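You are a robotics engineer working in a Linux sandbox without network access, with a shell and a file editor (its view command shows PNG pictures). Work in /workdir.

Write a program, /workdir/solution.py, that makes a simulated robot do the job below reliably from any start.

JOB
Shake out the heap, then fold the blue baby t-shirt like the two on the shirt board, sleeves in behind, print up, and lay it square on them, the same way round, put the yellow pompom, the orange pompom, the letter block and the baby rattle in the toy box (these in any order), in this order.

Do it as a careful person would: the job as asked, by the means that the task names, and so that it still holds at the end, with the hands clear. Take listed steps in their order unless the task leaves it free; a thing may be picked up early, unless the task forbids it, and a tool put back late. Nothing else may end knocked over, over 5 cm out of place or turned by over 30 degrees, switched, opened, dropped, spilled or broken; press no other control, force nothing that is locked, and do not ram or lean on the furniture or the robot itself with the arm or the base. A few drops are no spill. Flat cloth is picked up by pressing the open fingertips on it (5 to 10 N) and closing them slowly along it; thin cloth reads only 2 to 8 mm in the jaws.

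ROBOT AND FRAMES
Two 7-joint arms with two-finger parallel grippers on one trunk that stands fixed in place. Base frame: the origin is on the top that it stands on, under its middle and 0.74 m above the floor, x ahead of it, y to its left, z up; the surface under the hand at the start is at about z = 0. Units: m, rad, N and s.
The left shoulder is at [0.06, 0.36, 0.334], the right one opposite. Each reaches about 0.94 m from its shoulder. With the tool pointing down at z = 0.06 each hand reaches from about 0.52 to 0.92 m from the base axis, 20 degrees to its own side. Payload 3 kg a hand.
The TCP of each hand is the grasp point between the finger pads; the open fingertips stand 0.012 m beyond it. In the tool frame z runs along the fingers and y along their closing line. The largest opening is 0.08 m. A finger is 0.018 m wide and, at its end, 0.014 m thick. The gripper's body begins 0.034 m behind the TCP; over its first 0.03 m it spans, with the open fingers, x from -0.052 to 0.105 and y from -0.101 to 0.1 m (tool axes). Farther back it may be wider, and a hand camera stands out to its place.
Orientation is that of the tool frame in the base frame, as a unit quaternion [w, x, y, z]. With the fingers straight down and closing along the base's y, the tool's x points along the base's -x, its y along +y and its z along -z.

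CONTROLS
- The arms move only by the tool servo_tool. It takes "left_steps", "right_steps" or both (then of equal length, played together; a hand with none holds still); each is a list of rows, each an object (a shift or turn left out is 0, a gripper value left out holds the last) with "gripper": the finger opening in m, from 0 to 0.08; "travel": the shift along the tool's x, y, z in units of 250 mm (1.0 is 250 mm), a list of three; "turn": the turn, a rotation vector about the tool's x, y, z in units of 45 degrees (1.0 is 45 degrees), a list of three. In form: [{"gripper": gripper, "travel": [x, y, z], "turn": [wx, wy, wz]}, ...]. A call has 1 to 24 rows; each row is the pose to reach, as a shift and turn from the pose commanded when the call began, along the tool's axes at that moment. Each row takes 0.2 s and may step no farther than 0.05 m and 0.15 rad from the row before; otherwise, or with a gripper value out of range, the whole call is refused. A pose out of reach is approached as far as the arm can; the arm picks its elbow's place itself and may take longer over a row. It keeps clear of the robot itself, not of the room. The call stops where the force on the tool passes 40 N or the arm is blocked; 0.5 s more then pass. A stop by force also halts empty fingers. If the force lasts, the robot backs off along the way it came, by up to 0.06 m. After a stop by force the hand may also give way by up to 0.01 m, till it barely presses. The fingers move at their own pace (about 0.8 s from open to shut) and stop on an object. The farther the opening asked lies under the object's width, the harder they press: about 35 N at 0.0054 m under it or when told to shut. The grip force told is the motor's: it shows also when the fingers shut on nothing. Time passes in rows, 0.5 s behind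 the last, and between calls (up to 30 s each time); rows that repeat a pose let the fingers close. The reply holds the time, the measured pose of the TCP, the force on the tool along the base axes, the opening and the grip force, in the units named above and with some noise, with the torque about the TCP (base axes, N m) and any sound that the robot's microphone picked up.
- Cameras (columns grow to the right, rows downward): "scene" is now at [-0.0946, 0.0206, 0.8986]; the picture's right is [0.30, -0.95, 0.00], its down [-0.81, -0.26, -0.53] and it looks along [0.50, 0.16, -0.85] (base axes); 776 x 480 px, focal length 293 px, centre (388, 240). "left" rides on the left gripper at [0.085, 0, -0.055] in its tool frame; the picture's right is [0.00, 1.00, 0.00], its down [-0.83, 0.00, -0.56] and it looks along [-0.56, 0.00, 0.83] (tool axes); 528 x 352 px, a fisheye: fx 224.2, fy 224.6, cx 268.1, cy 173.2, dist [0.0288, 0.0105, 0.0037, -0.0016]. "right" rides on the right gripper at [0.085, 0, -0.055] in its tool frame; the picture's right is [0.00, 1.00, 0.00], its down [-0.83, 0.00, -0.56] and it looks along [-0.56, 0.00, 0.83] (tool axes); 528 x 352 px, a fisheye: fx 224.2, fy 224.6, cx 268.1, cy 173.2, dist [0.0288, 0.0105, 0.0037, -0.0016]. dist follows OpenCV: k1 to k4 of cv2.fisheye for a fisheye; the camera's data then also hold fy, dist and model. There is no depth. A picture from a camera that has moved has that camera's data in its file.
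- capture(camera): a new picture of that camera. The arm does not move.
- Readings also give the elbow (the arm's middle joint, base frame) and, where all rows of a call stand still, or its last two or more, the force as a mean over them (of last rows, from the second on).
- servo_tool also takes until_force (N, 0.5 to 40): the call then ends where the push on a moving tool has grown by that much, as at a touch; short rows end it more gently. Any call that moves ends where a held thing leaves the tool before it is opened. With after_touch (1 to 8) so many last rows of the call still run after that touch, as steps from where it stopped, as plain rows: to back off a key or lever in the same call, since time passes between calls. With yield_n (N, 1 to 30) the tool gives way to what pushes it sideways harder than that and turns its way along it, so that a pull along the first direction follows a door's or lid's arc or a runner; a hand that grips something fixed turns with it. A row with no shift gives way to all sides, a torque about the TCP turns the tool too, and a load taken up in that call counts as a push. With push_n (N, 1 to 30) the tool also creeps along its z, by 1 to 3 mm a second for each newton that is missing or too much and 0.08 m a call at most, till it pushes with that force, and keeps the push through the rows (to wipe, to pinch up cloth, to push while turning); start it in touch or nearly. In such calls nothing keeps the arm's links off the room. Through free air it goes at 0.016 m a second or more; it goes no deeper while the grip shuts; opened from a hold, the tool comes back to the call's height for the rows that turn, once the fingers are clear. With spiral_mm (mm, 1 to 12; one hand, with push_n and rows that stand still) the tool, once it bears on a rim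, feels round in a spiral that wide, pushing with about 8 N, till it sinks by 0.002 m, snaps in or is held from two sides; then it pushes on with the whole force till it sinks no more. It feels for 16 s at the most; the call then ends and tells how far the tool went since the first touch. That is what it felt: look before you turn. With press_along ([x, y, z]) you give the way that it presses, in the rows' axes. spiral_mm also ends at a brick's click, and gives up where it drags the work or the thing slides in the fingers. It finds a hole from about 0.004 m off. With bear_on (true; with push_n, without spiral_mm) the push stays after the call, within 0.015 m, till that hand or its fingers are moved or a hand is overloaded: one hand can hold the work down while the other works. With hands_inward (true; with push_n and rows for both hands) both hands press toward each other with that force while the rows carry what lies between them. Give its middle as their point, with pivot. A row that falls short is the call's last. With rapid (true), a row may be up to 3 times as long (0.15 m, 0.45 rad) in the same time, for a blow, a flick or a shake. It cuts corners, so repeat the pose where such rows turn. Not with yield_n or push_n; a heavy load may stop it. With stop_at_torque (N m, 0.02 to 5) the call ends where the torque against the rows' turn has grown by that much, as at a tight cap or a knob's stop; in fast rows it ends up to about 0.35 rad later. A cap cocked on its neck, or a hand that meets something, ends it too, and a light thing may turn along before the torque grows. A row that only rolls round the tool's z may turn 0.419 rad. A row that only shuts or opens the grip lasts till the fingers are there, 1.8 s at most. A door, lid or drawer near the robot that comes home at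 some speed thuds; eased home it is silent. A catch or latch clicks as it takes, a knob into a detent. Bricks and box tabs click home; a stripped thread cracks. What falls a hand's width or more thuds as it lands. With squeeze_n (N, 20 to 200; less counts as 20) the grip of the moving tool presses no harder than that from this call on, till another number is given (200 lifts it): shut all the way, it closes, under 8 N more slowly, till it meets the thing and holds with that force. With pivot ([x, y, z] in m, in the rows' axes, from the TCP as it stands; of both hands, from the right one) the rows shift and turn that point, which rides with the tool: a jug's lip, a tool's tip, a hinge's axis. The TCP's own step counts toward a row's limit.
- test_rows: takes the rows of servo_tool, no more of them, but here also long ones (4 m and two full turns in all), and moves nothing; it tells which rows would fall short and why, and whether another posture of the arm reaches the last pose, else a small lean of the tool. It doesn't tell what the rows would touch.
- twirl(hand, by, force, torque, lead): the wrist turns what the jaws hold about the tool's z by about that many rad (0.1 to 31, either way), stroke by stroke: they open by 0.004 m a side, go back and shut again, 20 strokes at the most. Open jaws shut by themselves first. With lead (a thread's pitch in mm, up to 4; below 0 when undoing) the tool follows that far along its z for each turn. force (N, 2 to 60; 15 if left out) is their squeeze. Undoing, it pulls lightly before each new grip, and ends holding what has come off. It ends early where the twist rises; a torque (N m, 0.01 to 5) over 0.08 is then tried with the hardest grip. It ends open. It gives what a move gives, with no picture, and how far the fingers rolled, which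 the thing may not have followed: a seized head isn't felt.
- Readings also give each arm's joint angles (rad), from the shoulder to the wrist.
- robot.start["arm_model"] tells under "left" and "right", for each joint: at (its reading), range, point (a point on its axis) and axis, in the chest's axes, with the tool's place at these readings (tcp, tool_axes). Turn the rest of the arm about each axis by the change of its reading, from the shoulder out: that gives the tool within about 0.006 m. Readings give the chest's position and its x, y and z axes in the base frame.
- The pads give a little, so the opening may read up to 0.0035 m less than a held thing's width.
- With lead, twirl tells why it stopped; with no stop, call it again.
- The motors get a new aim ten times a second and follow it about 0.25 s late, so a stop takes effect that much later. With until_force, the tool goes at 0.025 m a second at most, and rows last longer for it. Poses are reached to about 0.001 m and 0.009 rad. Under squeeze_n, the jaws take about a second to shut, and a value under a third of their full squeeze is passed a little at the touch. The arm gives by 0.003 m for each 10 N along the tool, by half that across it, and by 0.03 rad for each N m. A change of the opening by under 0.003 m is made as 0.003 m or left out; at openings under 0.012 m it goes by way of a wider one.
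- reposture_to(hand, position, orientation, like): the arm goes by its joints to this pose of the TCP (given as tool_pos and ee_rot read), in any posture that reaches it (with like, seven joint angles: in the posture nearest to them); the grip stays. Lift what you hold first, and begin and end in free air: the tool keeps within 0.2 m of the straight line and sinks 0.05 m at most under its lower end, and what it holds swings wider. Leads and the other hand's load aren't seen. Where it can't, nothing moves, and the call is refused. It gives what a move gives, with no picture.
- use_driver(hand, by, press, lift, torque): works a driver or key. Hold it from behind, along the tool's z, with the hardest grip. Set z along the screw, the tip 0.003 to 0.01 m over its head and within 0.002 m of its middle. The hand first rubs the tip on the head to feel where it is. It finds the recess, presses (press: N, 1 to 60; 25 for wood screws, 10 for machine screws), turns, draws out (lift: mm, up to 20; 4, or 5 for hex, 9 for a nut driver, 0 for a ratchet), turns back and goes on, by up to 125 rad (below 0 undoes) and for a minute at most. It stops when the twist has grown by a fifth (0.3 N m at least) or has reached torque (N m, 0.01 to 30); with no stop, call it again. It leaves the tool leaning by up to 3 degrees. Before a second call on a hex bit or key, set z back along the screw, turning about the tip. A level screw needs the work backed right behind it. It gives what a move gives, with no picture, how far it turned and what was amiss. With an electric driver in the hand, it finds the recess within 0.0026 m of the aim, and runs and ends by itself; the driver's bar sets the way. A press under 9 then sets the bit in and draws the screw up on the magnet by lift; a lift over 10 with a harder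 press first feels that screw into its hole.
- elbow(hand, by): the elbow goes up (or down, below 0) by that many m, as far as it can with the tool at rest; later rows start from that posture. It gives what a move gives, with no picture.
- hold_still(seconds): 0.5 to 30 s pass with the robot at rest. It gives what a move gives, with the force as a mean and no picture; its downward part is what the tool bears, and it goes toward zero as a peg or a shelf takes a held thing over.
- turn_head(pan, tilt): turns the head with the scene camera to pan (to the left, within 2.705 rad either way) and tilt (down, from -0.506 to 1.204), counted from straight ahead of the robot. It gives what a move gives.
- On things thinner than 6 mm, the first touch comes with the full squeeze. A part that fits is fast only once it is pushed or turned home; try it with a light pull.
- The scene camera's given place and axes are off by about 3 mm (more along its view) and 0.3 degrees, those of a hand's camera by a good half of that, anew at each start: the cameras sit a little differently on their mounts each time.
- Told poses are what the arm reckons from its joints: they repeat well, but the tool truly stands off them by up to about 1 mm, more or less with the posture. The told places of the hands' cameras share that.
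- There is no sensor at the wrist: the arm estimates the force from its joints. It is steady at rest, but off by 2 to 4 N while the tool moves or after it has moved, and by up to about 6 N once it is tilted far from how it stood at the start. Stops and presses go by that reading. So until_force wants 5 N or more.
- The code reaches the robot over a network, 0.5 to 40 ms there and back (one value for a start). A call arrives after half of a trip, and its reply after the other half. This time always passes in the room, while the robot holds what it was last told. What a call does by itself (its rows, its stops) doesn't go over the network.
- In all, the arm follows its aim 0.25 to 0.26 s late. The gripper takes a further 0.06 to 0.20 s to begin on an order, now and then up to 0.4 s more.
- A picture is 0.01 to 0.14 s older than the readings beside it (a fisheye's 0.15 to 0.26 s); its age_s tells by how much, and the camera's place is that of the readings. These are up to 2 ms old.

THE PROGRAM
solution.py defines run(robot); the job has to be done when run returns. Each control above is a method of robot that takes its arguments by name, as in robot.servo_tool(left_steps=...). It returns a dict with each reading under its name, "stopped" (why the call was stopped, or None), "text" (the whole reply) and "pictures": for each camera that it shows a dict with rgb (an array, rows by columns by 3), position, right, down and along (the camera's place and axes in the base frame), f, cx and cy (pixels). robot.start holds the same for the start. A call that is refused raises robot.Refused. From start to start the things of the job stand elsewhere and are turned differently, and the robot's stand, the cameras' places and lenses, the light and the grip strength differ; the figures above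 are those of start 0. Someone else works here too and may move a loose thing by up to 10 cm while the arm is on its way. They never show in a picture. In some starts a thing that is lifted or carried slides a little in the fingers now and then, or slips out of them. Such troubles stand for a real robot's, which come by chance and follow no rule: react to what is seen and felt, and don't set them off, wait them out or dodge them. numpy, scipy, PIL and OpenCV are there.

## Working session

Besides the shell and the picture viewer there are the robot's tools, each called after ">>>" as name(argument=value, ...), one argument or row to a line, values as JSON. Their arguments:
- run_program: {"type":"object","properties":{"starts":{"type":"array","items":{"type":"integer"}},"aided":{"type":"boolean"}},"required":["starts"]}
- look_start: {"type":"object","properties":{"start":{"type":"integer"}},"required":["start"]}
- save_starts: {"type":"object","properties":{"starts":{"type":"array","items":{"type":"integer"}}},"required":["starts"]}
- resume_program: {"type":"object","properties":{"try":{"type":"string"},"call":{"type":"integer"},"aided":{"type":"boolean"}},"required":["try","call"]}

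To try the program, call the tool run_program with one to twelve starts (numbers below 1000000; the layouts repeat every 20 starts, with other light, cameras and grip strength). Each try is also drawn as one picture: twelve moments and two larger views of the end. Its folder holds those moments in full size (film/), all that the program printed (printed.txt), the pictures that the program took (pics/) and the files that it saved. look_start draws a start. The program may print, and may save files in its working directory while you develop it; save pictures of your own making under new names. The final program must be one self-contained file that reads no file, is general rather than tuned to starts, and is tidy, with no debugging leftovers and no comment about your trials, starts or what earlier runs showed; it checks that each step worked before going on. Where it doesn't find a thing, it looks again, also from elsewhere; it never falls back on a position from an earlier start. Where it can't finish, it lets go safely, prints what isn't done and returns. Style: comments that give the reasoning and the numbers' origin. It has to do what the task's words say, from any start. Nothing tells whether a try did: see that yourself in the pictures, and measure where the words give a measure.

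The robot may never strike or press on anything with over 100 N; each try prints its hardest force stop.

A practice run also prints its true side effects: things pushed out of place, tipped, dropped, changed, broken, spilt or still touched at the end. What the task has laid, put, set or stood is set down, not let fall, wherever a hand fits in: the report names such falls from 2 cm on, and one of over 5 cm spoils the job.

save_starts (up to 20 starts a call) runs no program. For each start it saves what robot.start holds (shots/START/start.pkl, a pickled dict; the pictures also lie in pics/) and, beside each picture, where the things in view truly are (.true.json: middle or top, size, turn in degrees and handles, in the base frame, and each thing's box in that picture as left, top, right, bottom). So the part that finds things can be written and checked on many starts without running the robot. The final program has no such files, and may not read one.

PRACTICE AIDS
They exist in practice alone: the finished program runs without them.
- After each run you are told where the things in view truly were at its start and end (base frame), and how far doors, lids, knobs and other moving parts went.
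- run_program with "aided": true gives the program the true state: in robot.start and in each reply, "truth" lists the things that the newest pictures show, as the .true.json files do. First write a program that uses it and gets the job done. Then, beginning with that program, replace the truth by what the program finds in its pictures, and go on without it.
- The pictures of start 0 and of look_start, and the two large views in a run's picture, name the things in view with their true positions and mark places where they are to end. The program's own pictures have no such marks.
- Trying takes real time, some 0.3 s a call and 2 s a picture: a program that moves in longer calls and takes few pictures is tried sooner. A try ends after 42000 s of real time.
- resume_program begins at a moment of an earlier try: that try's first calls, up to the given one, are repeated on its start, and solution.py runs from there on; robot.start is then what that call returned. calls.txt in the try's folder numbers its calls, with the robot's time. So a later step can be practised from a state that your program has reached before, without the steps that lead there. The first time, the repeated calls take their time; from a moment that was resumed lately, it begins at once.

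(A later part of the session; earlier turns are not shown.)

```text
   truth {"name": "blue baby t-shirt", "centre": [0.416, -0.076, 0.034], "corners": [[0.319, -0.13, 0.012], [0.468, -0.161, 0.011], [0.473, -0.002, 0.019], [0.373, 0.003, 0.007]], "top_z": 0.115, "own_corners": [[0.455, -0.124, 0.002], [0.44, -0.095, 0.002], [0.467, 0.002, 0.006], [0.326, -0.114, 0.001]], "lies_open": 0.23, "neck": [0.373, 0.003, 0.007]}
[    16s t=7.2] over pile | l:[0.35, 0.55, 0.35] F[0.4, 0.4, -1.4] w0.0799 g0 r:[0.418, -0.501, 0.275] F[0.1, 0.6, -0.7] w0.0799 g0 
   truth {"name": "blue baby t-shirt", "centre": [0.416, -0.076, 0.034], "corners": [[0.319, -0.13, 0.012], [0.468, -0.161, 0.011], [0.473, -0.002, 0.019], [0.373, 0.003, 0.007]], "top_z": 0.115, "own_corners": [[0.455, -0.124, 0.002], [0.44, -0.095, 0.002], [0.467, 0.002, 0.006], [0.326, -0.114, 0.001]], "lies_open": 0.23, "neck": [0.373, 0.003, 0.007]}
   truth {"name": "folded baby t-shirt", "centre": [0.427, -0.523, 0.036], "size": [0.163, 0.178, 0.02], "yaw": -94.0, "tilt": 0, "foot_top_z": [0.026, 0.046]}
   truth {"name": "folded baby t-shirt", "centre": [0.432, -0.527, 0.016], "size": [0.163, 0.178, 0.02], "yaw": -96.0, "tilt": 0, "foot_top_z": [0.004, 0.028]}
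   truth {"name": "shirt board", "centre": [0.431, -0.521, 0.003], "size": [0.21, 0.24, 0.006], "yaw": -95.0, "tilt": 0, "foot_top_z": [0.0, 0.006]}
   truth {"name": "blue baby t-shirt", "centre": [0.416, -0.076, 0.034], "corners": [[0.319, -0.13, 0.012], [0.468, -0.161, 0.011], [0.473, -0.002, 0.019], [0.373, 0.003, 0.007]], "top_z": 0.115, "own_corners": [[0.455, -0.124, 0.002], [0.44, -0.095, 0.002], [0.467, 0.002, 0.006], [0.326, -0.114, 0.001]], "lies_open": 0.23, "neck": [0.373, 0.003, 0.007]}
   truth {"name": "folded baby t-shirt", "centre": [0.427, -0.523, 0.036], "size": [0.163, 0.178, 0.02], "yaw": -94.0, "tilt": 0, "foot_top_z": [0.026, 0.046]}
   truth {"name": "folded baby t-shirt", "centre": [0.432, -0.527, 0.016], "size": [0.163, 0.178, 0.02], "yaw": -96.0, "tilt": 0, "foot_top_z": [0.004, 0.028]}
   truth {"name": "shirt board", "centre": [0.431, -0.521, 0.003], "size": [0.21, 0.24, 0.006], "yaw": -95.0, "tilt": 0, "foot_top_z": [0.0, 0.006]}
END 1798491178.120331

start 7: the program ran to its end; ended at 8 s after 7 calls; force stops 0; side effects: none; picture: runs/003_start7/film.png
truly, at the start (base frame, m): blue baby t-shirt middle [0.442, -0.083, 0.034], its own corners (two of the hem, then the upper outer ends) [[0.403, -0.036, 0.002], [0.418, -0.065, 0.002], [0.391, -0.162, 0.006], [0.533, -0.045, 0.001]], the middle of its top edge [0.485, -0.163, 0.007], 23% lying open; pompom middle [0.222, 0.211, 0.028], turned 117.0 degrees; toy box top [0.465, 0.165, 0.01], turned -89.0 degrees; pompom middle [0.25, 0.101, 0.028], turned -31.0 degrees; letter block middle [0.328, 0.225, 0.024], turned -81.0 degrees; baby rattle middle [0.327, 0.104, 0.021], turned -112.0 degrees; light switch rocker middle [0.785, 0.4, 0.453], turned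 to 7.0 degrees (shut -7.0, open 7.0); sewing tub middle [0.676, 0.156, 0.035], turned -90.0 degrees; toy box middle [0.465, 0.165, 0.031], turned -89.0 degrees; toy board middle [0.375, 0.164, 0.003], turned -89.0 degrees; door lever middle [0.822, 0.762, 0.281], turned to -0.0 degrees (shut 0.0, open 40.0)
truly, at the end (base frame, m): blue baby t-shirt middle [0.442, -0.083, 0.034], its own corners (two of the hem, then the upper outer ends) [[0.403, -0.036, 0.002], [0.418, -0.065, 0.002], [0.391, -0.162, 0.006], [0.533, -0.045, 0.001]], the middle of its top edge [0.485, -0.163, 0.007], 23% lying open; pompom middle [0.222, 0.211, 0.028], turned 117.0 degrees; toy box top [0.465, 0.165, 0.01], turned -89.0 degrees; pompom middle [0.25, 0.101, 0.028], turned -31.0 degrees; letter block middle [0.328, 0.225, 0.024], turned -81.0 degrees; baby rattle middle [0.327, 0.104, 0.021], turned -112.0 degrees; folded baby t-shirt middle [0.488, -0.461, 0.036], turned -53.0 degrees; folded baby t-shirt middle [0.49, -0.459, 0.016], turned -54.0 degrees; shirt board middle [0.49, -0.457, 0.003], turned -54.0 degrees
truly, parts that move: light switch rocker turns from -7 (shut) to 7 (open) degrees: 7 at the start, 7 to 7 on the way, 7 at the end; door lever turns from 0 (shut) to 40 (open) degrees: -0 at the start, -0 to -0 on the way, -0 at the end
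 t-shirt", "centre": [0.442, -0.083, 0.034], "corners": [[0.385, -0.158, 0.019], [0.485, -0.163, 0.007], [0.539, -0.029, 0.012], [0.39, 0.001, 0.011]], "top_z": 0.115, "own_corners": [[0.403, -0.036, 0.002], [0.418, -0.065, 0.002], [0.391, -0.162, 0.006], [0.533, -0.045, 0.001]], "lies_open": 0.23, "neck": [0.485, -0.163, 0.007]}
   truth {"name": "blue baby t-shirt", "centre": [0.442, -0.083, 0.034], "corners": [[0.385, -0.158, 0.019], [0.485, -0.163, 0.007], [0.539, -0.029, 0.012], [0.39, 0.001, 0.011]], "top_z": 0.115, "own_corners": [[0.403, -0.036, 0.002], [0.418, -0.065, 0.002], [0.391, -0.162, 0.006], [0.533, -0.045, 0.001]], "lies_open": 0.23, "neck": [0.485, -0.163, 0.007]}
[    16s t=7.9] over pile | l:[0.35, 0.55, 0.35] F[1.6, -1.6, 0.4] w0.0799 g0 r:[0.422, -0.5, 0.281] F[1.2, -1.1, 0.3] w0.0799 g0 
   truth {"name": "blue baby t-shirt", "centre": [0.442, -0.083, 0.034], "corners": [[0.385, -0.158, 0.019], [0.485, -0.163, 0.007], [0.539, -0.029, 0.012], [0.39, 0.001, 0.011]], "top_z": 0.115, "own_corners": [[0.403, -0.036, 0.002], [0.418, -0.065, 0.002], [0.391, -0.162, 0.006], [0.533, -0.045, 0.001]], "lies_open": 0.23, "neck": [0.485, -0.163, 0.007]}
   truth {"name": "folded baby t-shirt", "centre": [0.488, -0.461, 0.036], "size": [0.163, 0.178, 0.02], "yaw": -53.0, "tilt": 0, "foot_top_z": [0.026, 0.046]}
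   truth {"name": "folded baby t-shirt", "centre": [0.49, -0.459, 0.016], "size": [0.163, 0.178, 0.02], "yaw": -54.0, "tilt": 0, "foot_top_z": [0.004, 0.028]}
   truth {"name": "shirt board", "centre": [0.49, -0.457, 0.003], "size": [0.21, 0.24, 0.006], "yaw": -54.0, "tilt": 0, "foot_top_z": [0.0, 0.006]}
   truth {"name": "blue baby t-shirt", "centre": [0.442, -0.083, 0.034], "corners": [[0.385, -0.158, 0.019], [0.485, -0.163, 0.007], [0.539, -0.029, 0.012], [0.39, 0.001, 0.011]], "top_z": 0.115, "own_corners": [[0.403, -0.036, 0.002], [0.418, -0.065, 0.002], [0.391, -0.162, 0.006], [0.533, -0.045, 0.001]], "lies_open": 0.23, "neck": [0.485, -0.163, 0.007]}
   truth {"name": "folded baby t-shirt", "centre": [0.488, -0.461, 0.036], "size": [0.163, 0.178, 0.02], "yaw": -53.0, "tilt": 0, "foot_top_z": [0.026, 0.046]}
   truth {"name": "folded baby t-shirt", "centre": [0.49, -0.459, 0.016], "size": [0.163, 0.178, 0.02], "yaw": -54.0, "tilt": 0, "foot_top_z": [0.004, 0.028]}
   truth {"name": "shirt board", "centre": [0.49, -0.457, 0.003], "size": [0.21, 0.24, 0.006], "yaw": -54.0, "tilt": 0, "foot_top_z": [0.0, 0.006]}
END 1798491178.3875296

start 8: the program ran to its end; ended at 8 s after 7 calls; force stops 0; side effects: none; picture: runs/003_start8/film.png
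truly, at the start (base frame, m): blue baby t-shirt middle [0.446, 0.015, 0.03], its own corners (two of the hem, then the upper outer ends) [[0.431, 0.043, 0.001], [0.494, 0.068, 0.002], [0.523, 0.049, 0.001], [0.384, -0.038, 0.001]], the middle of its top edge [0.482, 0.027, 0.034], 22% lying open; pompom middle [0.237, 0.314, 0.028], turned 110.0 degrees; toy box top [0.471, 0.235, 0.01], turned -93.0 degrees; pompom middle [0.244, 0.201, 0.028], turned -93.0 degrees; letter block middle [0.339, 0.304, 0.024], turned -85.0 degrees; baby rattle middle [0.334, 0.2, 0.021], turned -99.0 degrees; toy box middle [0.471, 0.235, 0.031], turned -93.0 degrees; toy board middle [0.381, 0.239, 0.003], turned -93.0 degrees; sewing tub middle [0.68, 0.274, 0.035], turned -89.0 degrees; light switch rocker middle [0.785, 0.5, 0.453], turned to 7.0 degrees (shut -7.0, open 7.0)
truly, at the end (base frame, m): blue baby t-shirt middle [0.446, 0.015, 0.03], its own corners (two of the hem, then the upper outer ends) [[0.431, 0.043, 0.001], [0.494, 0.068, 0.002], [0.523, 0.049, 0.001], [0.384, -0.038, 0.001]], the middle of its top edge [0.482, 0.027, 0.034], 22% lying open; pompom middle [0.237, 0.314, 0.028], turned 110.0 degrees; toy box top [0.471, 0.235, 0.01], turned -93.0 degrees; pompom middle [0.244, 0.201, 0.028], turned -93.0 degrees; letter block middle [0.339, 0.304, 0.024], turned -85.0 degrees; baby rattle middle [0.334, 0.2, 0.021], turned -99.0 degrees; folded baby t-shirt middle [0.452, -0.326, 0.036], turned -59.0 degrees; folded baby t-shirt middle [0.454, -0.323, 0.016], turned -60.0 degrees; shirt board middle [0.453, -0.322, 0.003], turned -59.0 degrees
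truly, parts that move: light switch rocker turns from -7 (shut) to 7 (open) degrees: 7 at the start, 7 to 7 on the way, 7 at the end
 
   truth {"name": "blue baby t-shirt", "centre": [0.446, 0.015, 0.03], "corners": [[0.39, 0.089, 0.002], [0.407, -0.061, 0.028], [0.473, -0.053, 0.016], [0.492, 0.103, 0.01]], "top_z": 0.097, "own_corners": [[0.431, 0.043, 0.001], [0.494, 0.068, 0.002], [0.523, 0.049, 0.001], [0.384, -0.038, 0.001]], "lies_open": 0.22, "neck": [0.482, 0.027, 0.034]}
   truth {"name": "blue baby t-shirt", "centre": [0.446, 0.015, 0.03], "corners": [[0.39, 0.089, 0.002], [0.407, -0.061, 0.028], [0.473, -0.053, 0.016], [0.492, 0.103, 0.01]], "top_z": 0.097, "own_corners": [[0.431, 0.043, 0.001], [0.494, 0.068, 0.002], [0.523, 0.049, 0.001], [0.384, -0.038, 0.001]], "lies_open": 0.22, "neck": [0.482, 0.027, 0.034]}
[    16s t=7.9] over pile | l:[0.35, 0.55, 0.35] F[0.5, 1.6, 1.0] w0.0800 g0 r:[0.421, -0.5, 0.28] F[-0.5, 0.4, 1.2] w0.0800 g0 
   truth {"name": "blue baby t-shirt", "centre": [0.446, 0.015, 0.03], "corners": [[0.39, 0.089, 0.002], [0.407, -0.061, 0.028], [0.473, -0.053, 0.016], [0.492, 0.103, 0.01]], "top_z": 0.097, "own_corners": [[0.431, 0.043, 0.001], [0.494, 0.068, 0.002], [0.523, 0.049, 0.001], [0.384, -0.038, 0.001]], "lies_open": 0.22, "neck": [0.482, 0.027, 0.034]}
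   truth {"name": "folded baby t-shirt", "centre": [0.452, -0.326, 0.036], "size": [0.163, 0.178, 0.02], "yaw": -59.0, "tilt": 0, "foot_top_z": [0.026, 0.046]}
   truth {"name": "folded baby t-shirt", "centre": [0.454, -0.323, 0.016], "size": [0.163, 0.178, 0.02], "yaw": -60.0, "tilt": 0, "foot_top_z": [0.004, 0.028]}
   truth {"name": "shirt board", "centre": [0.453, -0.322, 0.003], "size": [0.21, 0.24, 0.006], "yaw": -59.0, "tilt": 0, "foot_top_z": [0.0, 0.006]}
   truth {"name": "blue baby t-shirt", "centre": [0.446, 0.015, 0.03], "corners": [[0.39, 0.089, 0.002], [0.407, -0.061, 0.028], [0.473, -0.053, 0.016], [0.492, 0.103, 0.01]], "top_z": 0.097, "own_corners": [[0.431, 0.043, 0.001], [0.494, 0.068, 0.002], [0.523, 0.049, 0.001], [0.384, -0.038, 0.001]], "lies_open": 0.22, "neck": [0.482, 0.027, 0.034]}
   truth {"name": "folded baby t-shirt", "centre": [0.452, -0.326, 0.036], "size": [0.163, 0.178, 0.02], "yaw": -59.0, "tilt": 0, "foot_top_z": [0.026, 0.046]}
   truth {"name": "folded baby t-shirt", "centre": [0.454, -0.323, 0.016], "size": [0.163, 0.178, 0.02], "yaw": -60.0, "tilt": 0, "foot_top_z": [0.004, 0.028]}
   truth {"name": "shirt board", "centre": [0.453, -0.322, 0.003], "size": [0.21, 0.24, 0.006], "yaw": -59.0, "tilt": 0, "foot_top_z": [0.0, 0.006]}
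END 1798491178.3669002

start 9: the program ran to its end; ended at 8 s after 7 calls; force stops 0; side effects: none; picture: runs/003_start9/film.png
truly, at the start (base frame, m): blue baby t-shirt middle [0.446, -0.085, 0.03], its own corners (two of the hem, then the upper outer ends) [[0.431, -0.057, 0.001], [0.494, -0.032, 0.002], [0.523, -0.051, 0.001], [0.384, -0.138, 0.002]], the middle of its top edge [0.482, -0.073, 0.034], 22% lying open; pompom middle [0.254, 0.205, 0.028], turned -90.0 degrees; toy box top [0.479, 0.155, 0.01], turned -90.0 degrees; pompom middle [0.268, 0.119, 0.028], turned -70.0 degrees; letter block middle [0.334, 0.231, 0.024], turned 39.0 degrees; baby rattle middle [0.344, 0.113, 0.021], turned -96.0 degrees; light switch rocker middle [0.785, 0.4, 0.453], turned to 7.0 degrees (shut -7.0, open 7.0); toy box middle [0.479, 0.155, 0.031], turned -90.0 degrees; toy board middle [0.389, 0.155, 0.003], turned -90.0 degrees; sewing tub middle [0.679, 0.18, 0.035], turned -90.0 degrees
truly, at the end (base frame, m): blue baby t-shirt middle [0.446, -0.085, 0.03], its own corners (two of the hem, then the upper outer ends) [[0.431, -0.057, 0.001], [0.494, -0.032, 0.002], [0.523, -0.051, 0.001], [0.384, -0.138, 0.002]], the middle of its top edge [0.482, -0.073, 0.034], 22% lying open; pompom middle [0.254, 0.205, 0.028], turned -90.0 degrees; toy box top [0.479, 0.155, 0.01], turned -90.0 degrees; pompom middle [0.268, 0.119, 0.028], turned -70.0 degrees; letter block middle [0.334, 0.231, 0.024], turned 39.0 degrees; baby rattle middle [0.344, 0.113, 0.021], turned -96.0 degrees; folded baby t-shirt middle [0.444, -0.567, 0.036], turned -59.0 degrees; folded baby t-shirt middle [0.447, -0.563, 0.016], turned -60.0 degrees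; shirt board middle [0.446, -0.563, 0.003], turned -60.0 degrees
truly, parts that move: light switch rocker turns from -7 (shut) to 7 (open) degrees: 7 at the start, 7 to 7 on the way, 7 at the end
t-shirt", "centre": [0.446, -0.085, 0.03], "corners": [[0.39, -0.011, 0.002], [0.407, -0.161, 0.028], [0.473, -0.153, 0.016], [0.492, 0.003, 0.01]], "top_z": 0.097, "own_corners": [[0.431, -0.057, 0.001], [0.494, -0.032, 0.002], [0.523, -0.051, 0.001], [0.384, -0.138, 0.002]], "lies_open": 0.22, "neck": [0.482, -0.073, 0.034]}
   truth {"name": "blue baby t-shirt", "centre": [0.446, -0.085, 0.03], "corners": [[0.39, -0.011, 0.002], [0.407, -0.161, 0.028], [0.473, -0.153, 0.016], [0.492, 0.003, 0.01]], "top_z": 0.097, "own_corners": [[0.431, -0.057, 0.001], [0.494, -0.032, 0.002], [0.523, -0.051, 0.001], [0.384, -0.138, 0.002]], "lies_open": 0.22, "neck": [0.482, -0.073, 0.034]}
[    16s t=8.0] over pile | l:[0.352, 0.55, 0.35] F[-0.9, 1.0, -0.9] w0.0800 g0 r:[0.422, -0.498, 0.282] F[1.9, -1.2, -0.3] w0.0800 g0 
   truth {"name": "blue baby t-shirt", "centre": [0.446, -0.085, 0.03], "corners": [[0.39, -0.011, 0.002], [0.407, -0.161, 0.028], [0.473, -0.153, 0.016], [0.492, 0.003, 0.01]], "top_z": 0.097, "own_corners": [[0.431, -0.057, 0.001], [0.494, -0.032, 0.002], [0.523, -0.051, 0.001], [0.384, -0.138, 0.002]], "lies_open": 0.22, "neck": [0.482, -0.073, 0.034]}
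   truth {"name": "folded baby t-shirt", "centre": [0.444, -0.567, 0.036], "size": [0.163, 0.178, 0.02], "yaw": -59.0, "tilt": 0, "foot_top_z": [0.026, 0.046]}
   truth {"name": "folded baby t-shirt", "centre": [0.447, -0.563, 0.016], "size": [0.163, 0.178, 0.02], "yaw": -60.0, "tilt": 0, "foot_top_z": [0.004, 0.028]}
   truth {"name": "shirt board", "centre": [0.446, -0.563, 0.003], "size": [0.21, 0.24, 0.006], "yaw": -60.0, "tilt": 0, "foot_top_z": [0.0, 0.006]}
   truth {"name": "blue baby t-shirt", "centre": [0.446, -0.085, 0.03], "corners": [[0.39, -0.011, 0.002], [0.407, -0.161, 0.028], [0.473, -0.153, 0.016], [0.492, 0.003, 0.01]], "top_z": 0.097, "own_corners": [[0.431, -0.057, 0.001], [0.494, -0.032, 0.002], [0.523, -0.051, 0.001], [0.384, -0.138, 0.002]], "lies_open": 0.22, "neck": [0.482, -0.073, 0.034]}
   truth {"name": "folded baby t-shirt", "centre": [0.444, -0.567, 0.036], "size": [0.163, 0.178, 0.02], "yaw": -59.0, "tilt": 0, "foot_top_z": [0.026, 0.046]}
   truth {"name": "folded baby t-shirt", "centre": [0.447, -0.563, 0.016], "size": [0.163, 0.178, 0.02], "yaw": -60.0, "tilt": 0, "foot_top_z": [0.004, 0.028]}
   truth {"name": "shirt board", "centre": [0.446, -0.563, 0.003], "size": [0.21, 0.24, 0.006], "yaw": -60.0, "tilt": 0, "foot_top_z": [0.0, 0.006]}
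END 1798491198.8402276

start 10: the program ran to its end; ended at 8 s after 7 calls; force stops 0; side effects: none; picture: runs/003_start10/film.png
truly, at the start (base frame, m): blue baby t-shirt middle [0.462, 0.026, 0.03], its own corners (two of the hem, then the upper outer ends) [[0.477, -0.003, 0.001], [0.414, -0.028, 0.002], [0.385, -0.009, 0.001], [0.524, 0.079, 0.001]], the middle of its top edge [0.426, 0.013, 0.034], 22% lying open; pompom middle [0.254, 0.305, 0.028], turned -90.0 degrees; toy box top [0.479, 0.255, 0.01], turned -90.0 degrees; pompom middle [0.237, 0.218, 0.028], turned -13.0 degrees; letter block middle [0.338, 0.334, 0.024], turned 91.0 degrees; baby rattle middle [0.341, 0.201, 0.021], turned 79.0 degrees; toy box middle [0.479, 0.255, 0.031], turned -90.0 degrees; sewing tub middle [0.679, 0.28, 0.035], turned -90.0 degrees; toy board middle [0.389, 0.255, 0.003], turned -90.0 degrees; light switch rocker middle [0.785, 0.5, 0.453], turned to 7.0 degrees (shut -7.0, open 7.0)
truly, at the end (base frame, m): blue baby t-shirt middle [0.462, 0.026, 0.03], its own corners (two of the hem, then the upper outer ends) [[0.477, -0.003, 0.001], [0.414, -0.028, 0.002], [0.385, -0.009, 0.001], [0.524, 0.079, 0.001]], the middle of its top edge [0.426, 0.013, 0.034], 22% lying open; pompom middle [0.254, 0.305, 0.028], turned -90.0 degrees; toy box top [0.479, 0.255, 0.01], turned -90.0 degrees; pompom middle [0.237, 0.218, 0.028], turned -13.0 degrees; letter block middle [0.338, 0.334, 0.024], turned 91.0 degrees; baby rattle middle [0.341, 0.201, 0.021], turned 79.0 degrees; folded baby t-shirt middle [0.378, -0.373, 0.036], turned -116.0 degrees; folded baby t-shirt middle [0.382, -0.378, 0.016], turned -118.0 degrees; shirt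 board middle [0.382, -0.373, 0.003], turned -117.0 degrees; light switch rocker middle [0.785, 0.5, 0.453], turned to 7.0 degrees (shut -7.0, open 7.0)
truly, parts that move: light switch rocker turns from -7 (shut) to 7 (open) degrees: 7 at the start, 7 to 7 on the way, 7 at the end
 "blue baby t-shirt", "centre": [0.462, 0.026, 0.03], "corners": [[0.435, 0.094, 0.016], [0.416, -0.062, 0.01], [0.518, -0.049, 0.002], [0.501, 0.102, 0.028]], "top_z": 0.097, "own_corners": [[0.477, -0.003, 0.001], [0.414, -0.028, 0.002], [0.385, -0.009, 0.001], [0.524, 0.079, 0.001]], "lies_open": 0.22, "neck": [0.426, 0.013, 0.034]}
   truth {"name": "blue baby t-shirt", "centre": [0.462, 0.026, 0.03], "corners": [[0.435, 0.094, 0.016], [0.416, -0.062, 0.01], [0.518, -0.049, 0.002], [0.501, 0.102, 0.028]], "top_z": 0.097, "own_corners": [[0.477, -0.003, 0.001], [0.414, -0.028, 0.002], [0.385, -0.009, 0.001], [0.524, 0.079, 0.001]], "lies_open": 0.22, "neck": [0.426, 0.013, 0.034]}
[    18s t=8.2] over pile | l:[0.35, 0.55, 0.35] F[1.0, -0.4, 0.3] w0.0800 g0 r:[0.422, -0.5, 0.278] F[0.5, 0.6, 2.2] w0.0800 g0 
   truth {"name": "blue baby t-shirt", "centre": [0.462, 0.026, 0.03], "corners": [[0.435, 0.094, 0.016], [0.416, -0.062, 0.01], [0.518, -0.049, 0.002], [0.501, 0.102, 0.028]], "top_z": 0.097, "own_corners": [[0.477, -0.003, 0.001], [0.414, -0.028, 0.002], [0.385, -0.009, 0.001], [0.524, 0.079, 0.001]], "lies_open": 0.22, "neck": [0.426, 0.013, 0.034]}
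   truth {"name": "folded baby t-shirt", "centre": [0.378, -0.373, 0.036], "size": [0.163, 0.178, 0.02], "yaw": -116.0, "tilt": 0, "foot_top_z": [0.026, 0.046]}
   truth {"name": "folded baby t-shirt", "centre": [0.382, -0.378, 0.016], "size": [0.163, 0.178, 0.02], "yaw": -118.0, "tilt": 0, "foot_top_z": [0.004, 0.028]}
   truth {"name": "shirt board", "centre": [0.382, -0.373, 0.003], "size": [0.21, 0.24, 0.006], "yaw": -117.0, "tilt": 0, "foot_top_z": [0.0, 0.006]}
   truth {"name": "blue baby t-shirt", "centre": [0.462, 0.026, 0.03], "corners": [[0.435, 0.094, 0.016], [0.416, -0.062, 0.01], [0.518, -0.049, 0.002], [0.501, 0.102, 0.028]], "top_z": 0.097, "own_corners": [[0.477, -0.003, 0.001], [0.414, -0.028, 0.002], [0.385, -0.009, 0.001], [0.524, 0.079, 0.001]], "lies_open": 0.22, "neck": [0.426, 0.013, 0.034]}
   truth {"name": "folded baby t-shirt", "centre": [0.378, -0.373, 0.036], "size": [0.163, 0.178, 0.02], "yaw": -116.0, "tilt": 0, "foot_top_z": [0.026, 0.046]}
   truth {"name": "folded baby t-shirt", "centre": [0.382, -0.378, 0.016], "size": [0.163, 0.178, 0.02], "yaw": -118.0, "tilt": 0, "foot_top_z": [0.004, 0.028]}
   truth {"name": "shirt board", "centre": [0.382, -0.373, 0.003], "size": [0.21, 0.24, 0.006], "yaw": -117.0, "tilt": 0, "foot_top_z": [0.0, 0.006]}
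END 1798491179.6360452

start 11: the program ran to its end; ended at 7 s after 7 calls; force stops 0; side effects: none; picture: runs/003_start11/film.png
truly, at the start (base frame, m): blue baby t-shirt middle [0.446, -0.085, 0.03], its own corners (two of the hem, then the upper outer ends) [[0.431, -0.057, 0.001], [0.494, -0.032, 0.002], [0.523, -0.051, 0.001], [0.384, -0.138, 0.001]], the middle of its top edge [0.482, -0.073, 0.034], 22% lying open; pompom middle [0.248, 0.172, 0.028], turned -90.0 degrees; toy box top [0.473, 0.12, 0.01], turned -90.0 degrees; pompom middle [0.248, 0.077, 0.028], turned -90.0 degrees; letter block middle [0.338, 0.183, 0.024], turned -82.0 degrees; baby rattle middle [0.338, 0.079, 0.021], turned -96.0 degrees; light switch rocker middle [0.785, 0.4, 0.453], turned to 7.0 degrees (shut -7.0, open 7.0); sewing tub middle [0.676, 0.172, 0.035], turned -91.0 degrees; toy box middle [0.473, 0.12, 0.031], turned -90.0 degrees; toy board middle [0.383, 0.121, 0.003], turned -90.0 degrees
truly, at the end (base frame, m): blue baby t-shirt middle [0.446, -0.085, 0.03], its own corners (two of the hem, then the upper outer ends) [[0.431, -0.057, 0.001], [0.494, -0.032, 0.002], [0.523, -0.051, 0.001], [0.384, -0.138, 0.001]], the middle of its top edge [0.482, -0.073, 0.034], 22% lying open; pompom middle [0.248, 0.172, 0.028], turned -90.0 degrees; toy box top [0.473, 0.12, 0.01], turned -90.0 degrees; pompom middle [0.248, 0.077, 0.028], turned -90.0 degrees; letter block middle [0.338, 0.183, 0.024], turned -82.0 degrees; baby rattle middle [0.338, 0.079, 0.021], turned -96.0 degrees; folded baby t-shirt middle [0.419, -0.535, 0.036], turned -61.0 degrees; folded baby t-shirt middle [0.423, -0.53, 0.016], turned -63.0 degrees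; shirt board middle [0.421, -0.531, 0.003], turned -62.0 degrees
truly, parts that move: light switch rocker turns from -7 (shut) to 7 (open) degrees: 7 at the start, 7 to 7 on the way, 7 at the end
aby t-shirt", "centre": [0.446, -0.085, 0.03], "corners": [[0.39, -0.011, 0.002], [0.407, -0.161, 0.028], [0.473, -0.153, 0.016], [0.492, 0.003, 0.01]], "top_z": 0.097, "own_corners": [[0.431, -0.057, 0.001], [0.494, -0.032, 0.002], [0.523, -0.051, 0.001], [0.384, -0.138, 0.001]], "lies_open": 0.22, "neck": [0.482, -0.073, 0.034]}
   truth {"name": "blue baby t-shirt", "centre": [0.446, -0.085, 0.03], "corners": [[0.39, -0.011, 0.002], [0.407, -0.161, 0.028], [0.473, -0.153, 0.016], [0.492, 0.003, 0.01]], "top_z": 0.097, "own_corners": [[0.431, -0.057, 0.001], [0.494, -0.032, 0.002], [0.523, -0.051, 0.001], [0.384, -0.138, 0.001]], "lies_open": 0.22, "neck": [0.482, -0.073, 0.034]}
[    14s t=7.0] over pile | l:[0.35, 0.55, 0.35] F[1.2, -0.8, -1.3] w0.0800 g0 r:[0.419, -0.5, 0.279] F[-0.2, -0.1, -0.5] w0.0800 g0 
   truth {"name": "blue baby t-shirt", "centre": [0.446, -0.085, 0.03], "corners": [[0.39, -0.011, 0.002], [0.407, -0.161, 0.028], [0.473, -0.153, 0.016], [0.492, 0.003, 0.01]], "top_z": 0.097, "own_corners": [[0.431, -0.057, 0.001], [0.494, -0.032, 0.002], [0.523, -0.051, 0.001], [0.384, -0.138, 0.001]], "lies_open": 0.22, "neck": [0.482, -0.073, 0.034]}
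   truth {"name": "folded baby t-shirt", "centre": [0.419, -0.535, 0.036], "size": [0.163, 0.178, 0.02], "yaw": -61.0, "tilt": 0, "foot_top_z": [0.026, 0.046]}
   truth {"name": "folded baby t-shirt", "centre": [0.423, -0.53, 0.016], "size": [0.163, 0.178, 0.02], "yaw": -63.0, "tilt": 0, "foot_top_z": [0.004, 0.028]}
   truth {"name": "shirt board", "centre": [0.421, -0.531, 0.003], "size": [0.21, 0.24, 0.006], "yaw": -62.0, "tilt": 0, "foot_top_z": [0.0, 0.006]}
   truth {"name": "blue baby t-shirt", "centre": [0.446, -0.085, 0.03], "corners": [[0.39, -0.011, 0.002], [0.407, -0.161, 0.028], [0.473, -0.153, 0.016], [0.492, 0.003, 0.01]], "top_z": 0.097, "own_corners": [[0.431, -0.057, 0.001], [0.494, -0.032, 0.002], [0.523, -0.051, 0.001], [0.384, -0.138, 0.001]], "lies_open": 0.22, "neck": [0.482, -0.073, 0.034]}
   truth {"name": "folded baby t-shirt", "centre": [0.419, -0.535, 0.036], "size": [0.163, 0.178, 0.02], "yaw": -61.0, "tilt": 0, "foot_top_z": [0.026, 0.046]}
   truth {"name": "folded baby t-shirt", "centre": [0.423, -0.53, 0.016], "size": [0.163, 0.178, 0.02], "yaw": -63.0, "tilt": 0, "foot_top_z": [0.004, 0.028]}
   truth {"name": "shirt board", "centre": [0.421, -0.531, 0.003], "size": [0.21, 0.24, 0.006], "yaw": -62.0, "tilt": 0, "foot_top_z": [0.0, 0.006]}
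END 1798491198.1275816

start 12: the program ran to its end; ended at 9 s after 7 calls; force stops 0; side effects: none; picture: runs/003_start12/film.png
truly, at the start (base frame, m): blue baby t-shirt middle [0.442, 0.017, 0.034], its own corners (two of the hem, then the upper outer ends) [[0.403, 0.064, 0.002], [0.418, 0.035, 0.002], [0.391, -0.062, 0.006], [0.532, 0.055, 0.001]], the middle of its top edge [0.485, -0.063, 0.007], 23% lying open; pompom middle [0.252, 0.319, 0.028], turned -90.0 degrees; toy box top [0.478, 0.271, 0.01], turned -90.0 degrees; pompom middle [0.234, 0.244, 0.028], turned -90.0 degrees; letter block middle [0.342, 0.332, 0.024], turned -82.0 degrees; baby rattle middle [0.343, 0.228, 0.021], turned -96.0 degrees; light switch rocker middle [0.785, 0.5, 0.453], turned to 7.0 degrees (shut -7.0, open 7.0); toy box middle [0.478, 0.271, 0.031], turned -90.0 degrees; toy board middle [0.388, 0.27, 0.003], turned -90.0 degrees; sewing tub middle [0.679, 0.28, 0.035], turned -90.0 degrees
truly, at the end (base frame, m): blue baby t-shirt middle [0.442, 0.017, 0.034], its own corners (two of the hem, then the upper outer ends) [[0.403, 0.064, 0.002], [0.418, 0.035, 0.002], [0.391, -0.062, 0.006], [0.532, 0.055, 0.001]], the middle of its top edge [0.485, -0.063, 0.007], 23% lying open; pompom middle [0.252, 0.319, 0.028], turned -90.0 degrees; toy box top [0.478, 0.271, 0.01], turned -90.0 degrees; pompom middle [0.234, 0.244, 0.028], turned -90.0 degrees; letter block middle [0.342, 0.332, 0.024], turned -82.0 degrees; baby rattle middle [0.343, 0.228, 0.021], turned -96.0 degrees; folded baby t-shirt middle [0.428, -0.46, 0.036], turned -77.0 degrees; folded baby t-shirt middle [0.434, -0.452, 0.016], turned -78.0 degrees; shirt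 board middle [0.431, -0.457, 0.003], turned -78.0 degrees; toy board middle [0.388, 0.27, 0.003], turned -90.0 degrees; light switch rocker middle [0.785, 0.5, 0.453], turned to 7.0 degrees (shut -7.0, open 7.0)
truly, parts that move: light switch rocker turns from -7 (shut) to 7 (open) degrees: 7 at the start, 7 to 7 on the way, 7 at the end
name": "blue baby t-shirt", "centre": [0.442, 0.017, 0.034], "corners": [[0.385, -0.058, 0.019], [0.485, -0.063, 0.007], [0.539, 0.071, 0.012], [0.39, 0.101, 0.011]], "top_z": 0.115, "own_corners": [[0.403, 0.064, 0.002], [0.418, 0.035, 0.002], [0.391, -0.062, 0.006], [0.532, 0.055, 0.001]], "lies_open": 0.23, "neck": [0.485, -0.063, 0.007]}
   truth {"name": "blue baby t-shirt", "centre": [0.442, 0.017, 0.034], "corners": [[0.385, -0.058, 0.019], [0.485, -0.063, 0.007], [0.539, 0.071, 0.012], [0.39, 0.101, 0.011]], "top_z": 0.115, "own_corners": [[0.403, 0.064, 0.002], [0.418, 0.035, 0.002], [0.391, -0.062, 0.006], [0.532, 0.055, 0.001]], "lies_open": 0.23, "neck": [0.485, -0.063, 0.007]}
[    18s t=8.7] over pile | l:[0.35, 0.55, 0.35] F[-0.6, 0.4, 0.2] w0.0800 g0 r:[0.424, -0.501, 0.276] F[1.0, 1.1, 0.2] w0.0800 g0 
   truth {"name": "blue baby t-shirt", "centre": [0.442, 0.017, 0.034], "corners": [[0.385, -0.058, 0.019], [0.485, -0.063, 0.007], [0.539, 0.071, 0.012], [0.39, 0.101, 0.011]], "top_z": 0.115, "own_corners": [[0.403, 0.064, 0.002], [0.418, 0.035, 0.002], [0.391, -0.062, 0.006], [0.532, 0.055, 0.001]], "lies_open": 0.23, "neck": [0.485, -0.063, 0.007]}
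   truth {"name": "folded baby t-shirt", "centre": [0.428, -0.46, 0.036], "size": [0.163, 0.178, 0.02], "yaw": -77.0, "tilt": 0, "foot_top_z": [0.026, 0.046]}
   truth {"name": "folded baby t-shirt", "centre": [0.434, -0.452, 0.016], "size": [0.163, 0.178, 0.02], "yaw": -78.0, "tilt": 0, "foot_top_z": [0.004, 0.028]}
   truth {"name": "shirt board", "centre": [0.431, -0.457, 0.003], "size": [0.21, 0.24, 0.006], "yaw": -78.0, "tilt": 0, "foot_top_z": [0.0, 0.006]}
   truth {"name": "blue baby t-shirt", "centre": [0.442, 0.017, 0.034], "corners": [[0.385, -0.058, 0.019], [0.485, -0.063, 0.007], [0.539, 0.071, 0.012], [0.39, 0.101, 0.011]], "top_z": 0.115, "own_corners": [[0.403, 0.064, 0.002], [0.418, 0.035, 0.002], [0.391, -0.062, 0.006], [0.532, 0.055, 0.001]], "lies_open": 0.23, "neck": [0.485, -0.063, 0.007]}
   truth {"name": "folded baby t-shirt", "centre": [0.428, -0.46, 0.036], "size": [0.163, 0.178, 0.02], "yaw": -77.0, "tilt": 0, "foot_top_z": [0.026, 0.046]}
   truth {"name": "folded baby t-shirt", "centre": [0.434, -0.452, 0.016], "size": [0.163, 0.178, 0.02], "yaw": -78.0, "tilt": 0, "foot_top_z": [0.004, 0.028]}
   truth {"name": "shirt board", "centre": [0.431, -0.457, 0.003], "size": [0.21, 0.24, 0.006], "yaw": -78.0, "tilt": 0, "foot_top_z": [0.0, 0.006]}
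END 1798491180.5486658

start 14: the program ran to its end; ended at 7 s after 7 calls; force stops 0; side effects: none; picture: runs/003_start14/film.png
truly, at the start (base frame, m): blue baby t-shirt middle [0.442, -0.083, 0.034], its own corners (two of the hem, then the upper outer ends) [[0.403, -0.036, 0.002], [0.418, -0.065, 0.002], [0.391, -0.162, 0.006], [0.533, -0.045, 0.001]], the middle of its top edge [0.485, -0.163, 0.007], 23% lying open; pompom middle [0.232, 0.24, 0.028], turned -26.0 degrees; toy box top [0.467, 0.199, 0.01], turned -91.0 degrees; pompom middle [0.256, 0.139, 0.028], turned -27.0 degrees; letter block middle [0.333, 0.264, 0.024], turned -83.0 degrees; baby rattle middle [0.331, 0.16, 0.021], turned -97.0 degrees; sewing tub middle [0.675, 0.163, 0.035], turned -90.0 degrees; toy box middle [0.467, 0.199, 0.031], turned -91.0 degrees; light switch rocker middle [0.785, 0.4, 0.453], turned to 7.0 degrees (shut -7.0, open 7.0); toy board middle [0.377, 0.201, 0.003], turned -91.0 degrees
truly, at the end (base frame, m): blue baby t-shirt middle [0.442, -0.083, 0.034], its own corners (two of the hem, then the upper outer ends) [[0.403, -0.036, 0.002], [0.418, -0.065, 0.002], [0.391, -0.162, 0.006], [0.533, -0.045, 0.001]], the middle of its top edge [0.485, -0.163, 0.007], 23% lying open; pompom middle [0.232, 0.24, 0.028], turned -26.0 degrees; toy box top [0.467, 0.199, 0.01], turned -91.0 degrees; pompom middle [0.256, 0.139, 0.028], turned -27.0 degrees; letter block middle [0.333, 0.264, 0.024], turned -83.0 degrees; baby rattle middle [0.331, 0.16, 0.021], turned -97.0 degrees; folded baby t-shirt middle [0.396, -0.519, 0.036], turned -105.0 degrees; folded baby t-shirt middle [0.401, -0.528, 0.016], turned -107.0 degrees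; shirt board middle [0.401, -0.518, 0.003], turned -106.0 degrees
truly, parts that move: light switch rocker turns from -7 (shut) to 7 (open) degrees: 7 at the start, 7 to 7 on the way, 7 at the end
centre": [0.442, -0.083, 0.034], "corners": [[0.385, -0.158, 0.019], [0.485, -0.163, 0.007], [0.539, -0.029, 0.012], [0.39, 0.001, 0.011]], "top_z": 0.115, "own_corners": [[0.403, -0.036, 0.002], [0.418, -0.065, 0.002], [0.391, -0.162, 0.006], [0.533, -0.045, 0.001]], "lies_open": 0.23, "neck": [0.485, -0.163, 0.007]}
   truth {"name": "blue baby t-shirt", "centre": [0.442, -0.083, 0.034], "corners": [[0.385, -0.158, 0.019], [0.485, -0.163, 0.007], [0.539, -0.029, 0.012], [0.39, 0.001, 0.011]], "top_z": 0.115, "own_corners": [[0.403, -0.036, 0.002], [0.418, -0.065, 0.002], [0.391, -0.162, 0.006], [0.533, -0.045, 0.001]], "lies_open": 0.23, "neck": [0.485, -0.163, 0.007]}
[    14s t=7.2] over pile | l:[0.35, 0.55, 0.35] F[0.7, 0.4, -0.3] w0.0800 g0 r:[0.419, -0.501, 0.28] F[-2.5, -0.5, 0.4] w0.0800 g0 
   truth {"name": "blue baby t-shirt", "centre": [0.442, -0.083, 0.034], "corners": [[0.385, -0.158, 0.019], [0.485, -0.163, 0.007], [0.539, -0.029, 0.012], [0.39, 0.001, 0.011]], "top_z": 0.115, "own_corners": [[0.403, -0.036, 0.002], [0.418, -0.065, 0.002], [0.391, -0.162, 0.006], [0.533, -0.045, 0.001]], "lies_open": 0.23, "neck": [0.485, -0.163, 0.007]}
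   truth {"name": "folded baby t-shirt", "centre": [0.396, -0.519, 0.036], "size": [0.163, 0.178, 0.02], "yaw": -105.0, "tilt": 0, "foot_top_z": [0.026, 0.046]}
   truth {"name": "folded baby t-shirt", "centre": [0.401, -0.528, 0.016], "size": [0.163, 0.178, 0.02], "yaw": -107.0, "tilt": 0, "foot_top_z": [0.004, 0.028]}
   truth {"name": "shirt board", "centre": [0.401, -0.518, 0.003], "size": [0.21, 0.24, 0.006], "yaw": -106.0, "tilt": 0, "foot_top_z": [0.0, 0.006]}
   truth {"name": "blue baby t-shirt", "centre": [0.442, -0.083, 0.034], "corners": [[0.385, -0.158, 0.019], [0.485, -0.163, 0.007], [0.539, -0.029, 0.012], [0.39, 0.001, 0.011]], "top_z": 0.115, "own_corners": [[0.403, -0.036, 0.002], [0.418, -0.065, 0.002], [0.391, -0.162, 0.006], [0.533, -0.045, 0.001]], "lies_open": 0.23, "neck": [0.485, -0.163, 0.007]}
   truth {"name": "folded baby t-shirt", "centre": [0.396, -0.519, 0.036], "size": [0.163, 0.178, 0.02], "yaw": -105.0, "tilt": 0, "foot_top_z": [0.026, 0.046]}
   truth {"name": "folded baby t-shirt", "centre": [0.401, -0.528, 0.016], "size": [0.163, 0.178, 0.02], "yaw": -107.0, "tilt": 0, "foot_top_z": [0.004, 0.028]}
   truth {"name": "shirt board", "centre": [0.401, -0.518, 0.003], "size": [0.21, 0.24, 0.006], "yaw": -106.0, "tilt": 0, "foot_top_z": [0.0, 0.006]}
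END 1798491199.4551086

start 17: the program ran to its end; ended at 9 s after 7 calls; force stops 0; side effects: none; picture: runs/003_start17/film.png
truly, at the start (base frame, m): blue baby t-shirt middle [0.466, -0.026, 0.034], its own corners (two of the hem, then the upper outer ends) [[0.505, -0.074, 0.002], [0.49, -0.045, 0.002], [0.517, 0.053, 0.006], [0.376, -0.064, 0.001]], the middle of its top edge [0.423, 0.053, 0.007], 23% lying open; pompom middle [0.242, 0.197, 0.028], turned -139.0 degrees; toy box top [0.468, 0.163, 0.01], turned -90.0 degrees; pompom middle [0.243, 0.118, 0.028], turned -90.0 degrees; letter block middle [0.332, 0.225, 0.024], turned -82.0 degrees; baby rattle middle [0.333, 0.121, 0.021], turned -96.0 degrees; toy box middle [0.468, 0.163, 0.031], turned -90.0 degrees; sewing tub middle [0.672, 0.233, 0.035], turned -91.0 degrees; toy board middle [0.378, 0.163, 0.003], turned -90.0 degrees; light switch rocker middle [0.785, 0.45, 0.453], turned to 7.0 degrees (shut -7.0, open 7.0)
truly, at the end (base frame, m): blue baby t-shirt middle [0.466, -0.026, 0.034], its own corners (two of the hem, then the upper outer ends) [[0.505, -0.074, 0.002], [0.49, -0.045, 0.002], [0.517, 0.053, 0.006], [0.376, -0.064, 0.001]], the middle of its top edge [0.423, 0.053, 0.007], 23% lying open; pompom middle [0.242, 0.197, 0.028], turned -139.0 degrees; toy box top [0.468, 0.163, 0.01], turned -90.0 degrees; pompom middle [0.243, 0.118, 0.028], turned -90.0 degrees; letter block middle [0.332, 0.225, 0.024], turned -82.0 degrees; baby rattle middle [0.333, 0.121, 0.021], turned -96.0 degrees; folded baby t-shirt middle [0.444, -0.431, 0.036], turned -103.0 degrees; folded baby t-shirt middle [0.449, -0.44, 0.016], turned -105.0 degrees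; shirt board middle [0.448, -0.429, 0.003], turned -104.0 degrees
truly, parts that move: light switch rocker turns from -7 (shut) to 7 (open) degrees: 7 at the start, 7 to 7 on the way, 7 at the end
"blue baby t-shirt", "centre": [0.466, -0.026, 0.034], "corners": [[0.37, -0.08, 0.012], [0.518, -0.11, 0.011], [0.523, 0.048, 0.019], [0.423, 0.053, 0.007]], "top_z": 0.115, "own_corners": [[0.505, -0.074, 0.002], [0.49, -0.045, 0.002], [0.517, 0.053, 0.006], [0.376, -0.064, 0.001]], "lies_open": 0.23, "neck": [0.423, 0.053, 0.007]}
   truth {"name": "blue baby t-shirt", "centre": [0.466, -0.026, 0.034], "corners": [[0.37, -0.08, 0.012], [0.518, -0.11, 0.011], [0.523, 0.048, 0.019], [0.423, 0.053, 0.007]], "top_z": 0.115, "own_corners": [[0.505, -0.074, 0.002], [0.49, -0.045, 0.002], [0.517, 0.053, 0.006], [0.376, -0.064, 0.001]], "lies_open": 0.23, "neck": [0.423, 0.053, 0.007]}
[    16s t=8.6] over pile | l:[0.35, 0.55, 0.35] F[-0.5, -0.3, -1.3] w0.0800 g0 r:[0.422, -0.498, 0.282] F[-1.5, -0.6, -1.6] w0.0800 g0 
   truth {"name": "blue baby t-shirt", "centre": [0.466, -0.026, 0.034], "corners": [[0.37, -0.08, 0.012], [0.518, -0.11, 0.011], [0.523, 0.048, 0.019], [0.423, 0.053, 0.007]], "top_z": 0.115, "own_corners": [[0.505, -0.074, 0.002], [0.49, -0.045, 0.002], [0.517, 0.053, 0.006], [0.376, -0.064, 0.001]], "lies_open": 0.23, "neck": [0.423, 0.053, 0.007]}
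   truth {"name": "folded baby t-shirt", "centre": [0.444, -0.431, 0.036], "size": [0.163, 0.178, 0.02], "yaw": -103.0, "tilt": 0, "foot_top_z": [0.026, 0.046]}
   truth {"name": "folded baby t-shirt", "centre": [0.449, -0.44, 0.016], "size": [0.163, 0.178, 0.02], "yaw": -105.0, "tilt": 0, "foot_top_z": [0.004, 0.028]}
   truth {"name": "shirt board", "centre": [0.448, -0.429, 0.003], "size": [0.21, 0.24, 0.006], "yaw": -104.0, "tilt": 0, "foot_top_z": [0.0, 0.006]}
   truth {"name": "blue baby t-shirt", "centre": [0.466, -0.026, 0.034], "corners": [[0.37, -0.08, 0.012], [0.518, -0.11, 0.011], [0.523, 0.048, 0.019], [0.423, 0.053, 0.007]], "top_z": 0.115, "own_corners": [[0.505, -0.074, 0.002], [0.49, -0.045, 0.002], [0.517, 0.053, 0.006], [0.376, -0.064, 0.001]], "lies_open": 0.23, "neck": [0.423, 0.053, 0.007]}
   truth {"name": "folded baby t-shirt", "centre": [0.444, -0.431, 0.036], "size": [0.163, 0.178, 0.02], "yaw": -103.0, "tilt": 0, "foot_top_z": [0.026, 0.046]}
   truth {"name": "folded baby t-shirt", "centre": [0.449, -0.44, 0.016], "size": [0.163, 0.178, 0.02], "yaw": -105.0, "tilt": 0, "foot_top_z": [0.004, 0.028]}
   truth {"name": "shirt board", "centre": [0.448, -0.429, 0.003], "size": [0.21, 0.24, 0.006], "yaw": -104.0, "tilt": 0, "foot_top_z": [0.0, 0.006]}
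END 1798491199.7900727

start 18: the program ran to its end; ended at 7 s after 7 calls; force stops 0; side effects: none; picture: runs/003_start18/film.png
truly, at the start (base frame, m): blue baby t-shirt middle [0.462, -0.074, 0.03], its own corners (two of the hem, then the upper outer ends) [[0.477, -0.103, 0.001], [0.414, -0.128, 0.002], [0.385, -0.109, 0.001], [0.524, -0.021, 0.001]], the middle of its top edge [0.426, -0.087, 0.034], 22% lying open; pompom middle [0.254, 0.205, 0.028], turned -90.0 degrees; toy box top [0.479, 0.155, 0.01], turned -90.0 degrees; pompom middle [0.254, 0.11, 0.028], turned -90.0 degrees; letter block middle [0.344, 0.217, 0.024], turned -82.0 degrees; baby rattle middle [0.328, 0.116, 0.021], turned -104.0 degrees; light switch rocker middle [0.785, 0.4, 0.453], turned to 7.0 degrees (shut -7.0, open 7.0); sewing tub middle [0.681, 0.163, 0.035], turned -91.0 degrees; toy box middle [0.479, 0.155, 0.031], turned -90.0 degrees; toy board middle [0.389, 0.155, 0.003], turned -90.0 degrees; door lever middle [0.822, 0.762, 0.281], turned to -0.0 degrees (shut 0.0, open 40.0)
truly, at the end (base frame, m): blue baby t-shirt middle [0.462, -0.074, 0.03], its own corners (two of the hem, then the upper outer ends) [[0.477, -0.103, 0.001], [0.414, -0.128, 0.002], [0.385, -0.109, 0.001], [0.524, -0.021, 0.001]], the middle of its top edge [0.426, -0.087, 0.034], 22% lying open; pompom middle [0.254, 0.205, 0.028], turned -90.0 degrees; toy box top [0.479, 0.155, 0.01], turned -90.0 degrees; pompom middle [0.254, 0.11, 0.028], turned -90.0 degrees; letter block middle [0.344, 0.217, 0.024], turned -82.0 degrees; baby rattle middle [0.328, 0.116, 0.021], turned -104.0 degrees; folded baby t-shirt middle [0.349, -0.473, 0.036], turned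 -127.0 degrees; folded baby t-shirt middle [0.352, -0.472, 0.016], turned -128.0 degrees; shirt board middle [0.354, -0.473, 0.003], turned -127.0 degrees
truly, parts that move: light switch rocker turns from -7 (shut) to 7 (open) degrees: 7 at the start, 7 to 7 on the way, 7 at the end; door lever turns from 0 (shut) to 40 (open) degrees: -0 at the start, -0 to -0 on the way, -0 at the end
irt", "centre": [0.462, -0.074, 0.03], "corners": [[0.435, -0.006, 0.016], [0.416, -0.162, 0.01], [0.518, -0.149, 0.002], [0.501, 0.002, 0.028]], "top_z": 0.097, "own_corners": [[0.477, -0.103, 0.001], [0.414, -0.128, 0.002], [0.385, -0.109, 0.001], [0.524, -0.021, 0.001]], "lies_open": 0.22, "neck": [0.426, -0.087, 0.034]}
   truth {"name": "blue baby t-shirt", "centre": [0.462, -0.074, 0.03], "corners": [[0.435, -0.006, 0.016], [0.416, -0.162, 0.01], [0.518, -0.149, 0.002], [0.501, 0.002, 0.028]], "top_z": 0.097, "own_corners": [[0.477, -0.103, 0.001], [0.414, -0.128, 0.002], [0.385, -0.109, 0.001], [0.524, -0.021, 0.001]], "lies_open": 0.22, "neck": [0.426, -0.087, 0.034]}
[    14s t=7.0] over pile | l:[0.35, 0.55, 0.35] F[-0.3, 0.3, 0.6] w0.0800 g0 r:[0.421, -0.5, 0.278] F[0.0, 0.3, -2.2] w0.0800 g0 
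   truth {"name": "blue baby t-shirt", "centre": [0.462, -0.074, 0.03], "corners": [[0.435, -0.006, 0.016], [0.416, -0.162, 0.01], [0.518, -0.149, 0.002], [0.501, 0.002, 0.028]], "top_z": 0.097, "own_corners": [[0.477, -0.103, 0.001], [0.414, -0.128, 0.002], [0.385, -0.109, 0.001], [0.524, -0.021, 0.001]], "lies_open": 0.22, "neck": [0.426, -0.087, 0.034]}
   truth {"name": "folded baby t-shirt", "centre": [0.349, -0.473, 0.036], "size": [0.163, 0.178, 0.02], "yaw": -127.0, "tilt": 0, "foot_top_z": [0.026, 0.046]}
   truth {"name": "folded baby t-shirt", "centre": [0.352, -0.472, 0.016], "size": [0.163, 0.178, 0.02], "yaw": -128.0, "tilt": 0, "foot_top_z": [0.004, 0.028]}
   truth {"name": "shirt board", "centre": [0.354, -0.473, 0.003], "size": [0.21, 0.24, 0.006], "yaw": -127.0, "tilt": 0, "foot_top_z": [0.0, 0.006]}
   truth {"name": "blue baby t-shirt", "centre": [0.462, -0.074, 0.03], "corners": [[0.435, -0.006, 0.016], [0.416, -0.162, 0.01], [0.518, -0.149, 0.002], [0.501, 0.002, 0.028]], "top_z": 0.097, "own_corners": [[0.477, -0.103, 0.001], [0.414, -0.128, 0.002], [0.385, -0.109, 0.001], [0.524, -0.021, 0.001]], "lies_open": 0.22, "neck": [0.426, -0.087, 0.034]}
   truth {"name": "folded baby t-shirt", "centre": [0.349, -0.473, 0.036], "size": [0.163, 0.178, 0.02], "yaw": -127.0, "tilt": 0, "foot_top_z": [0.026, 0.046]}
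   truth {"name": "folded baby t-shirt", "centre": [0.352, -0.472, 0.016], "size": [0.163, 0.178, 0.02], "yaw": -128.0, "tilt": 0, "foot_top_z": [0.004, 0.028]}
   truth {"name": "shirt board", "centre": [0.354, -0.473, 0.003], "size": [0.21, 0.24, 0.006], "yaw": -127.0, "tilt": 0, "foot_top_z": [0.0, 0.006]}
END 1798491198.435624
```

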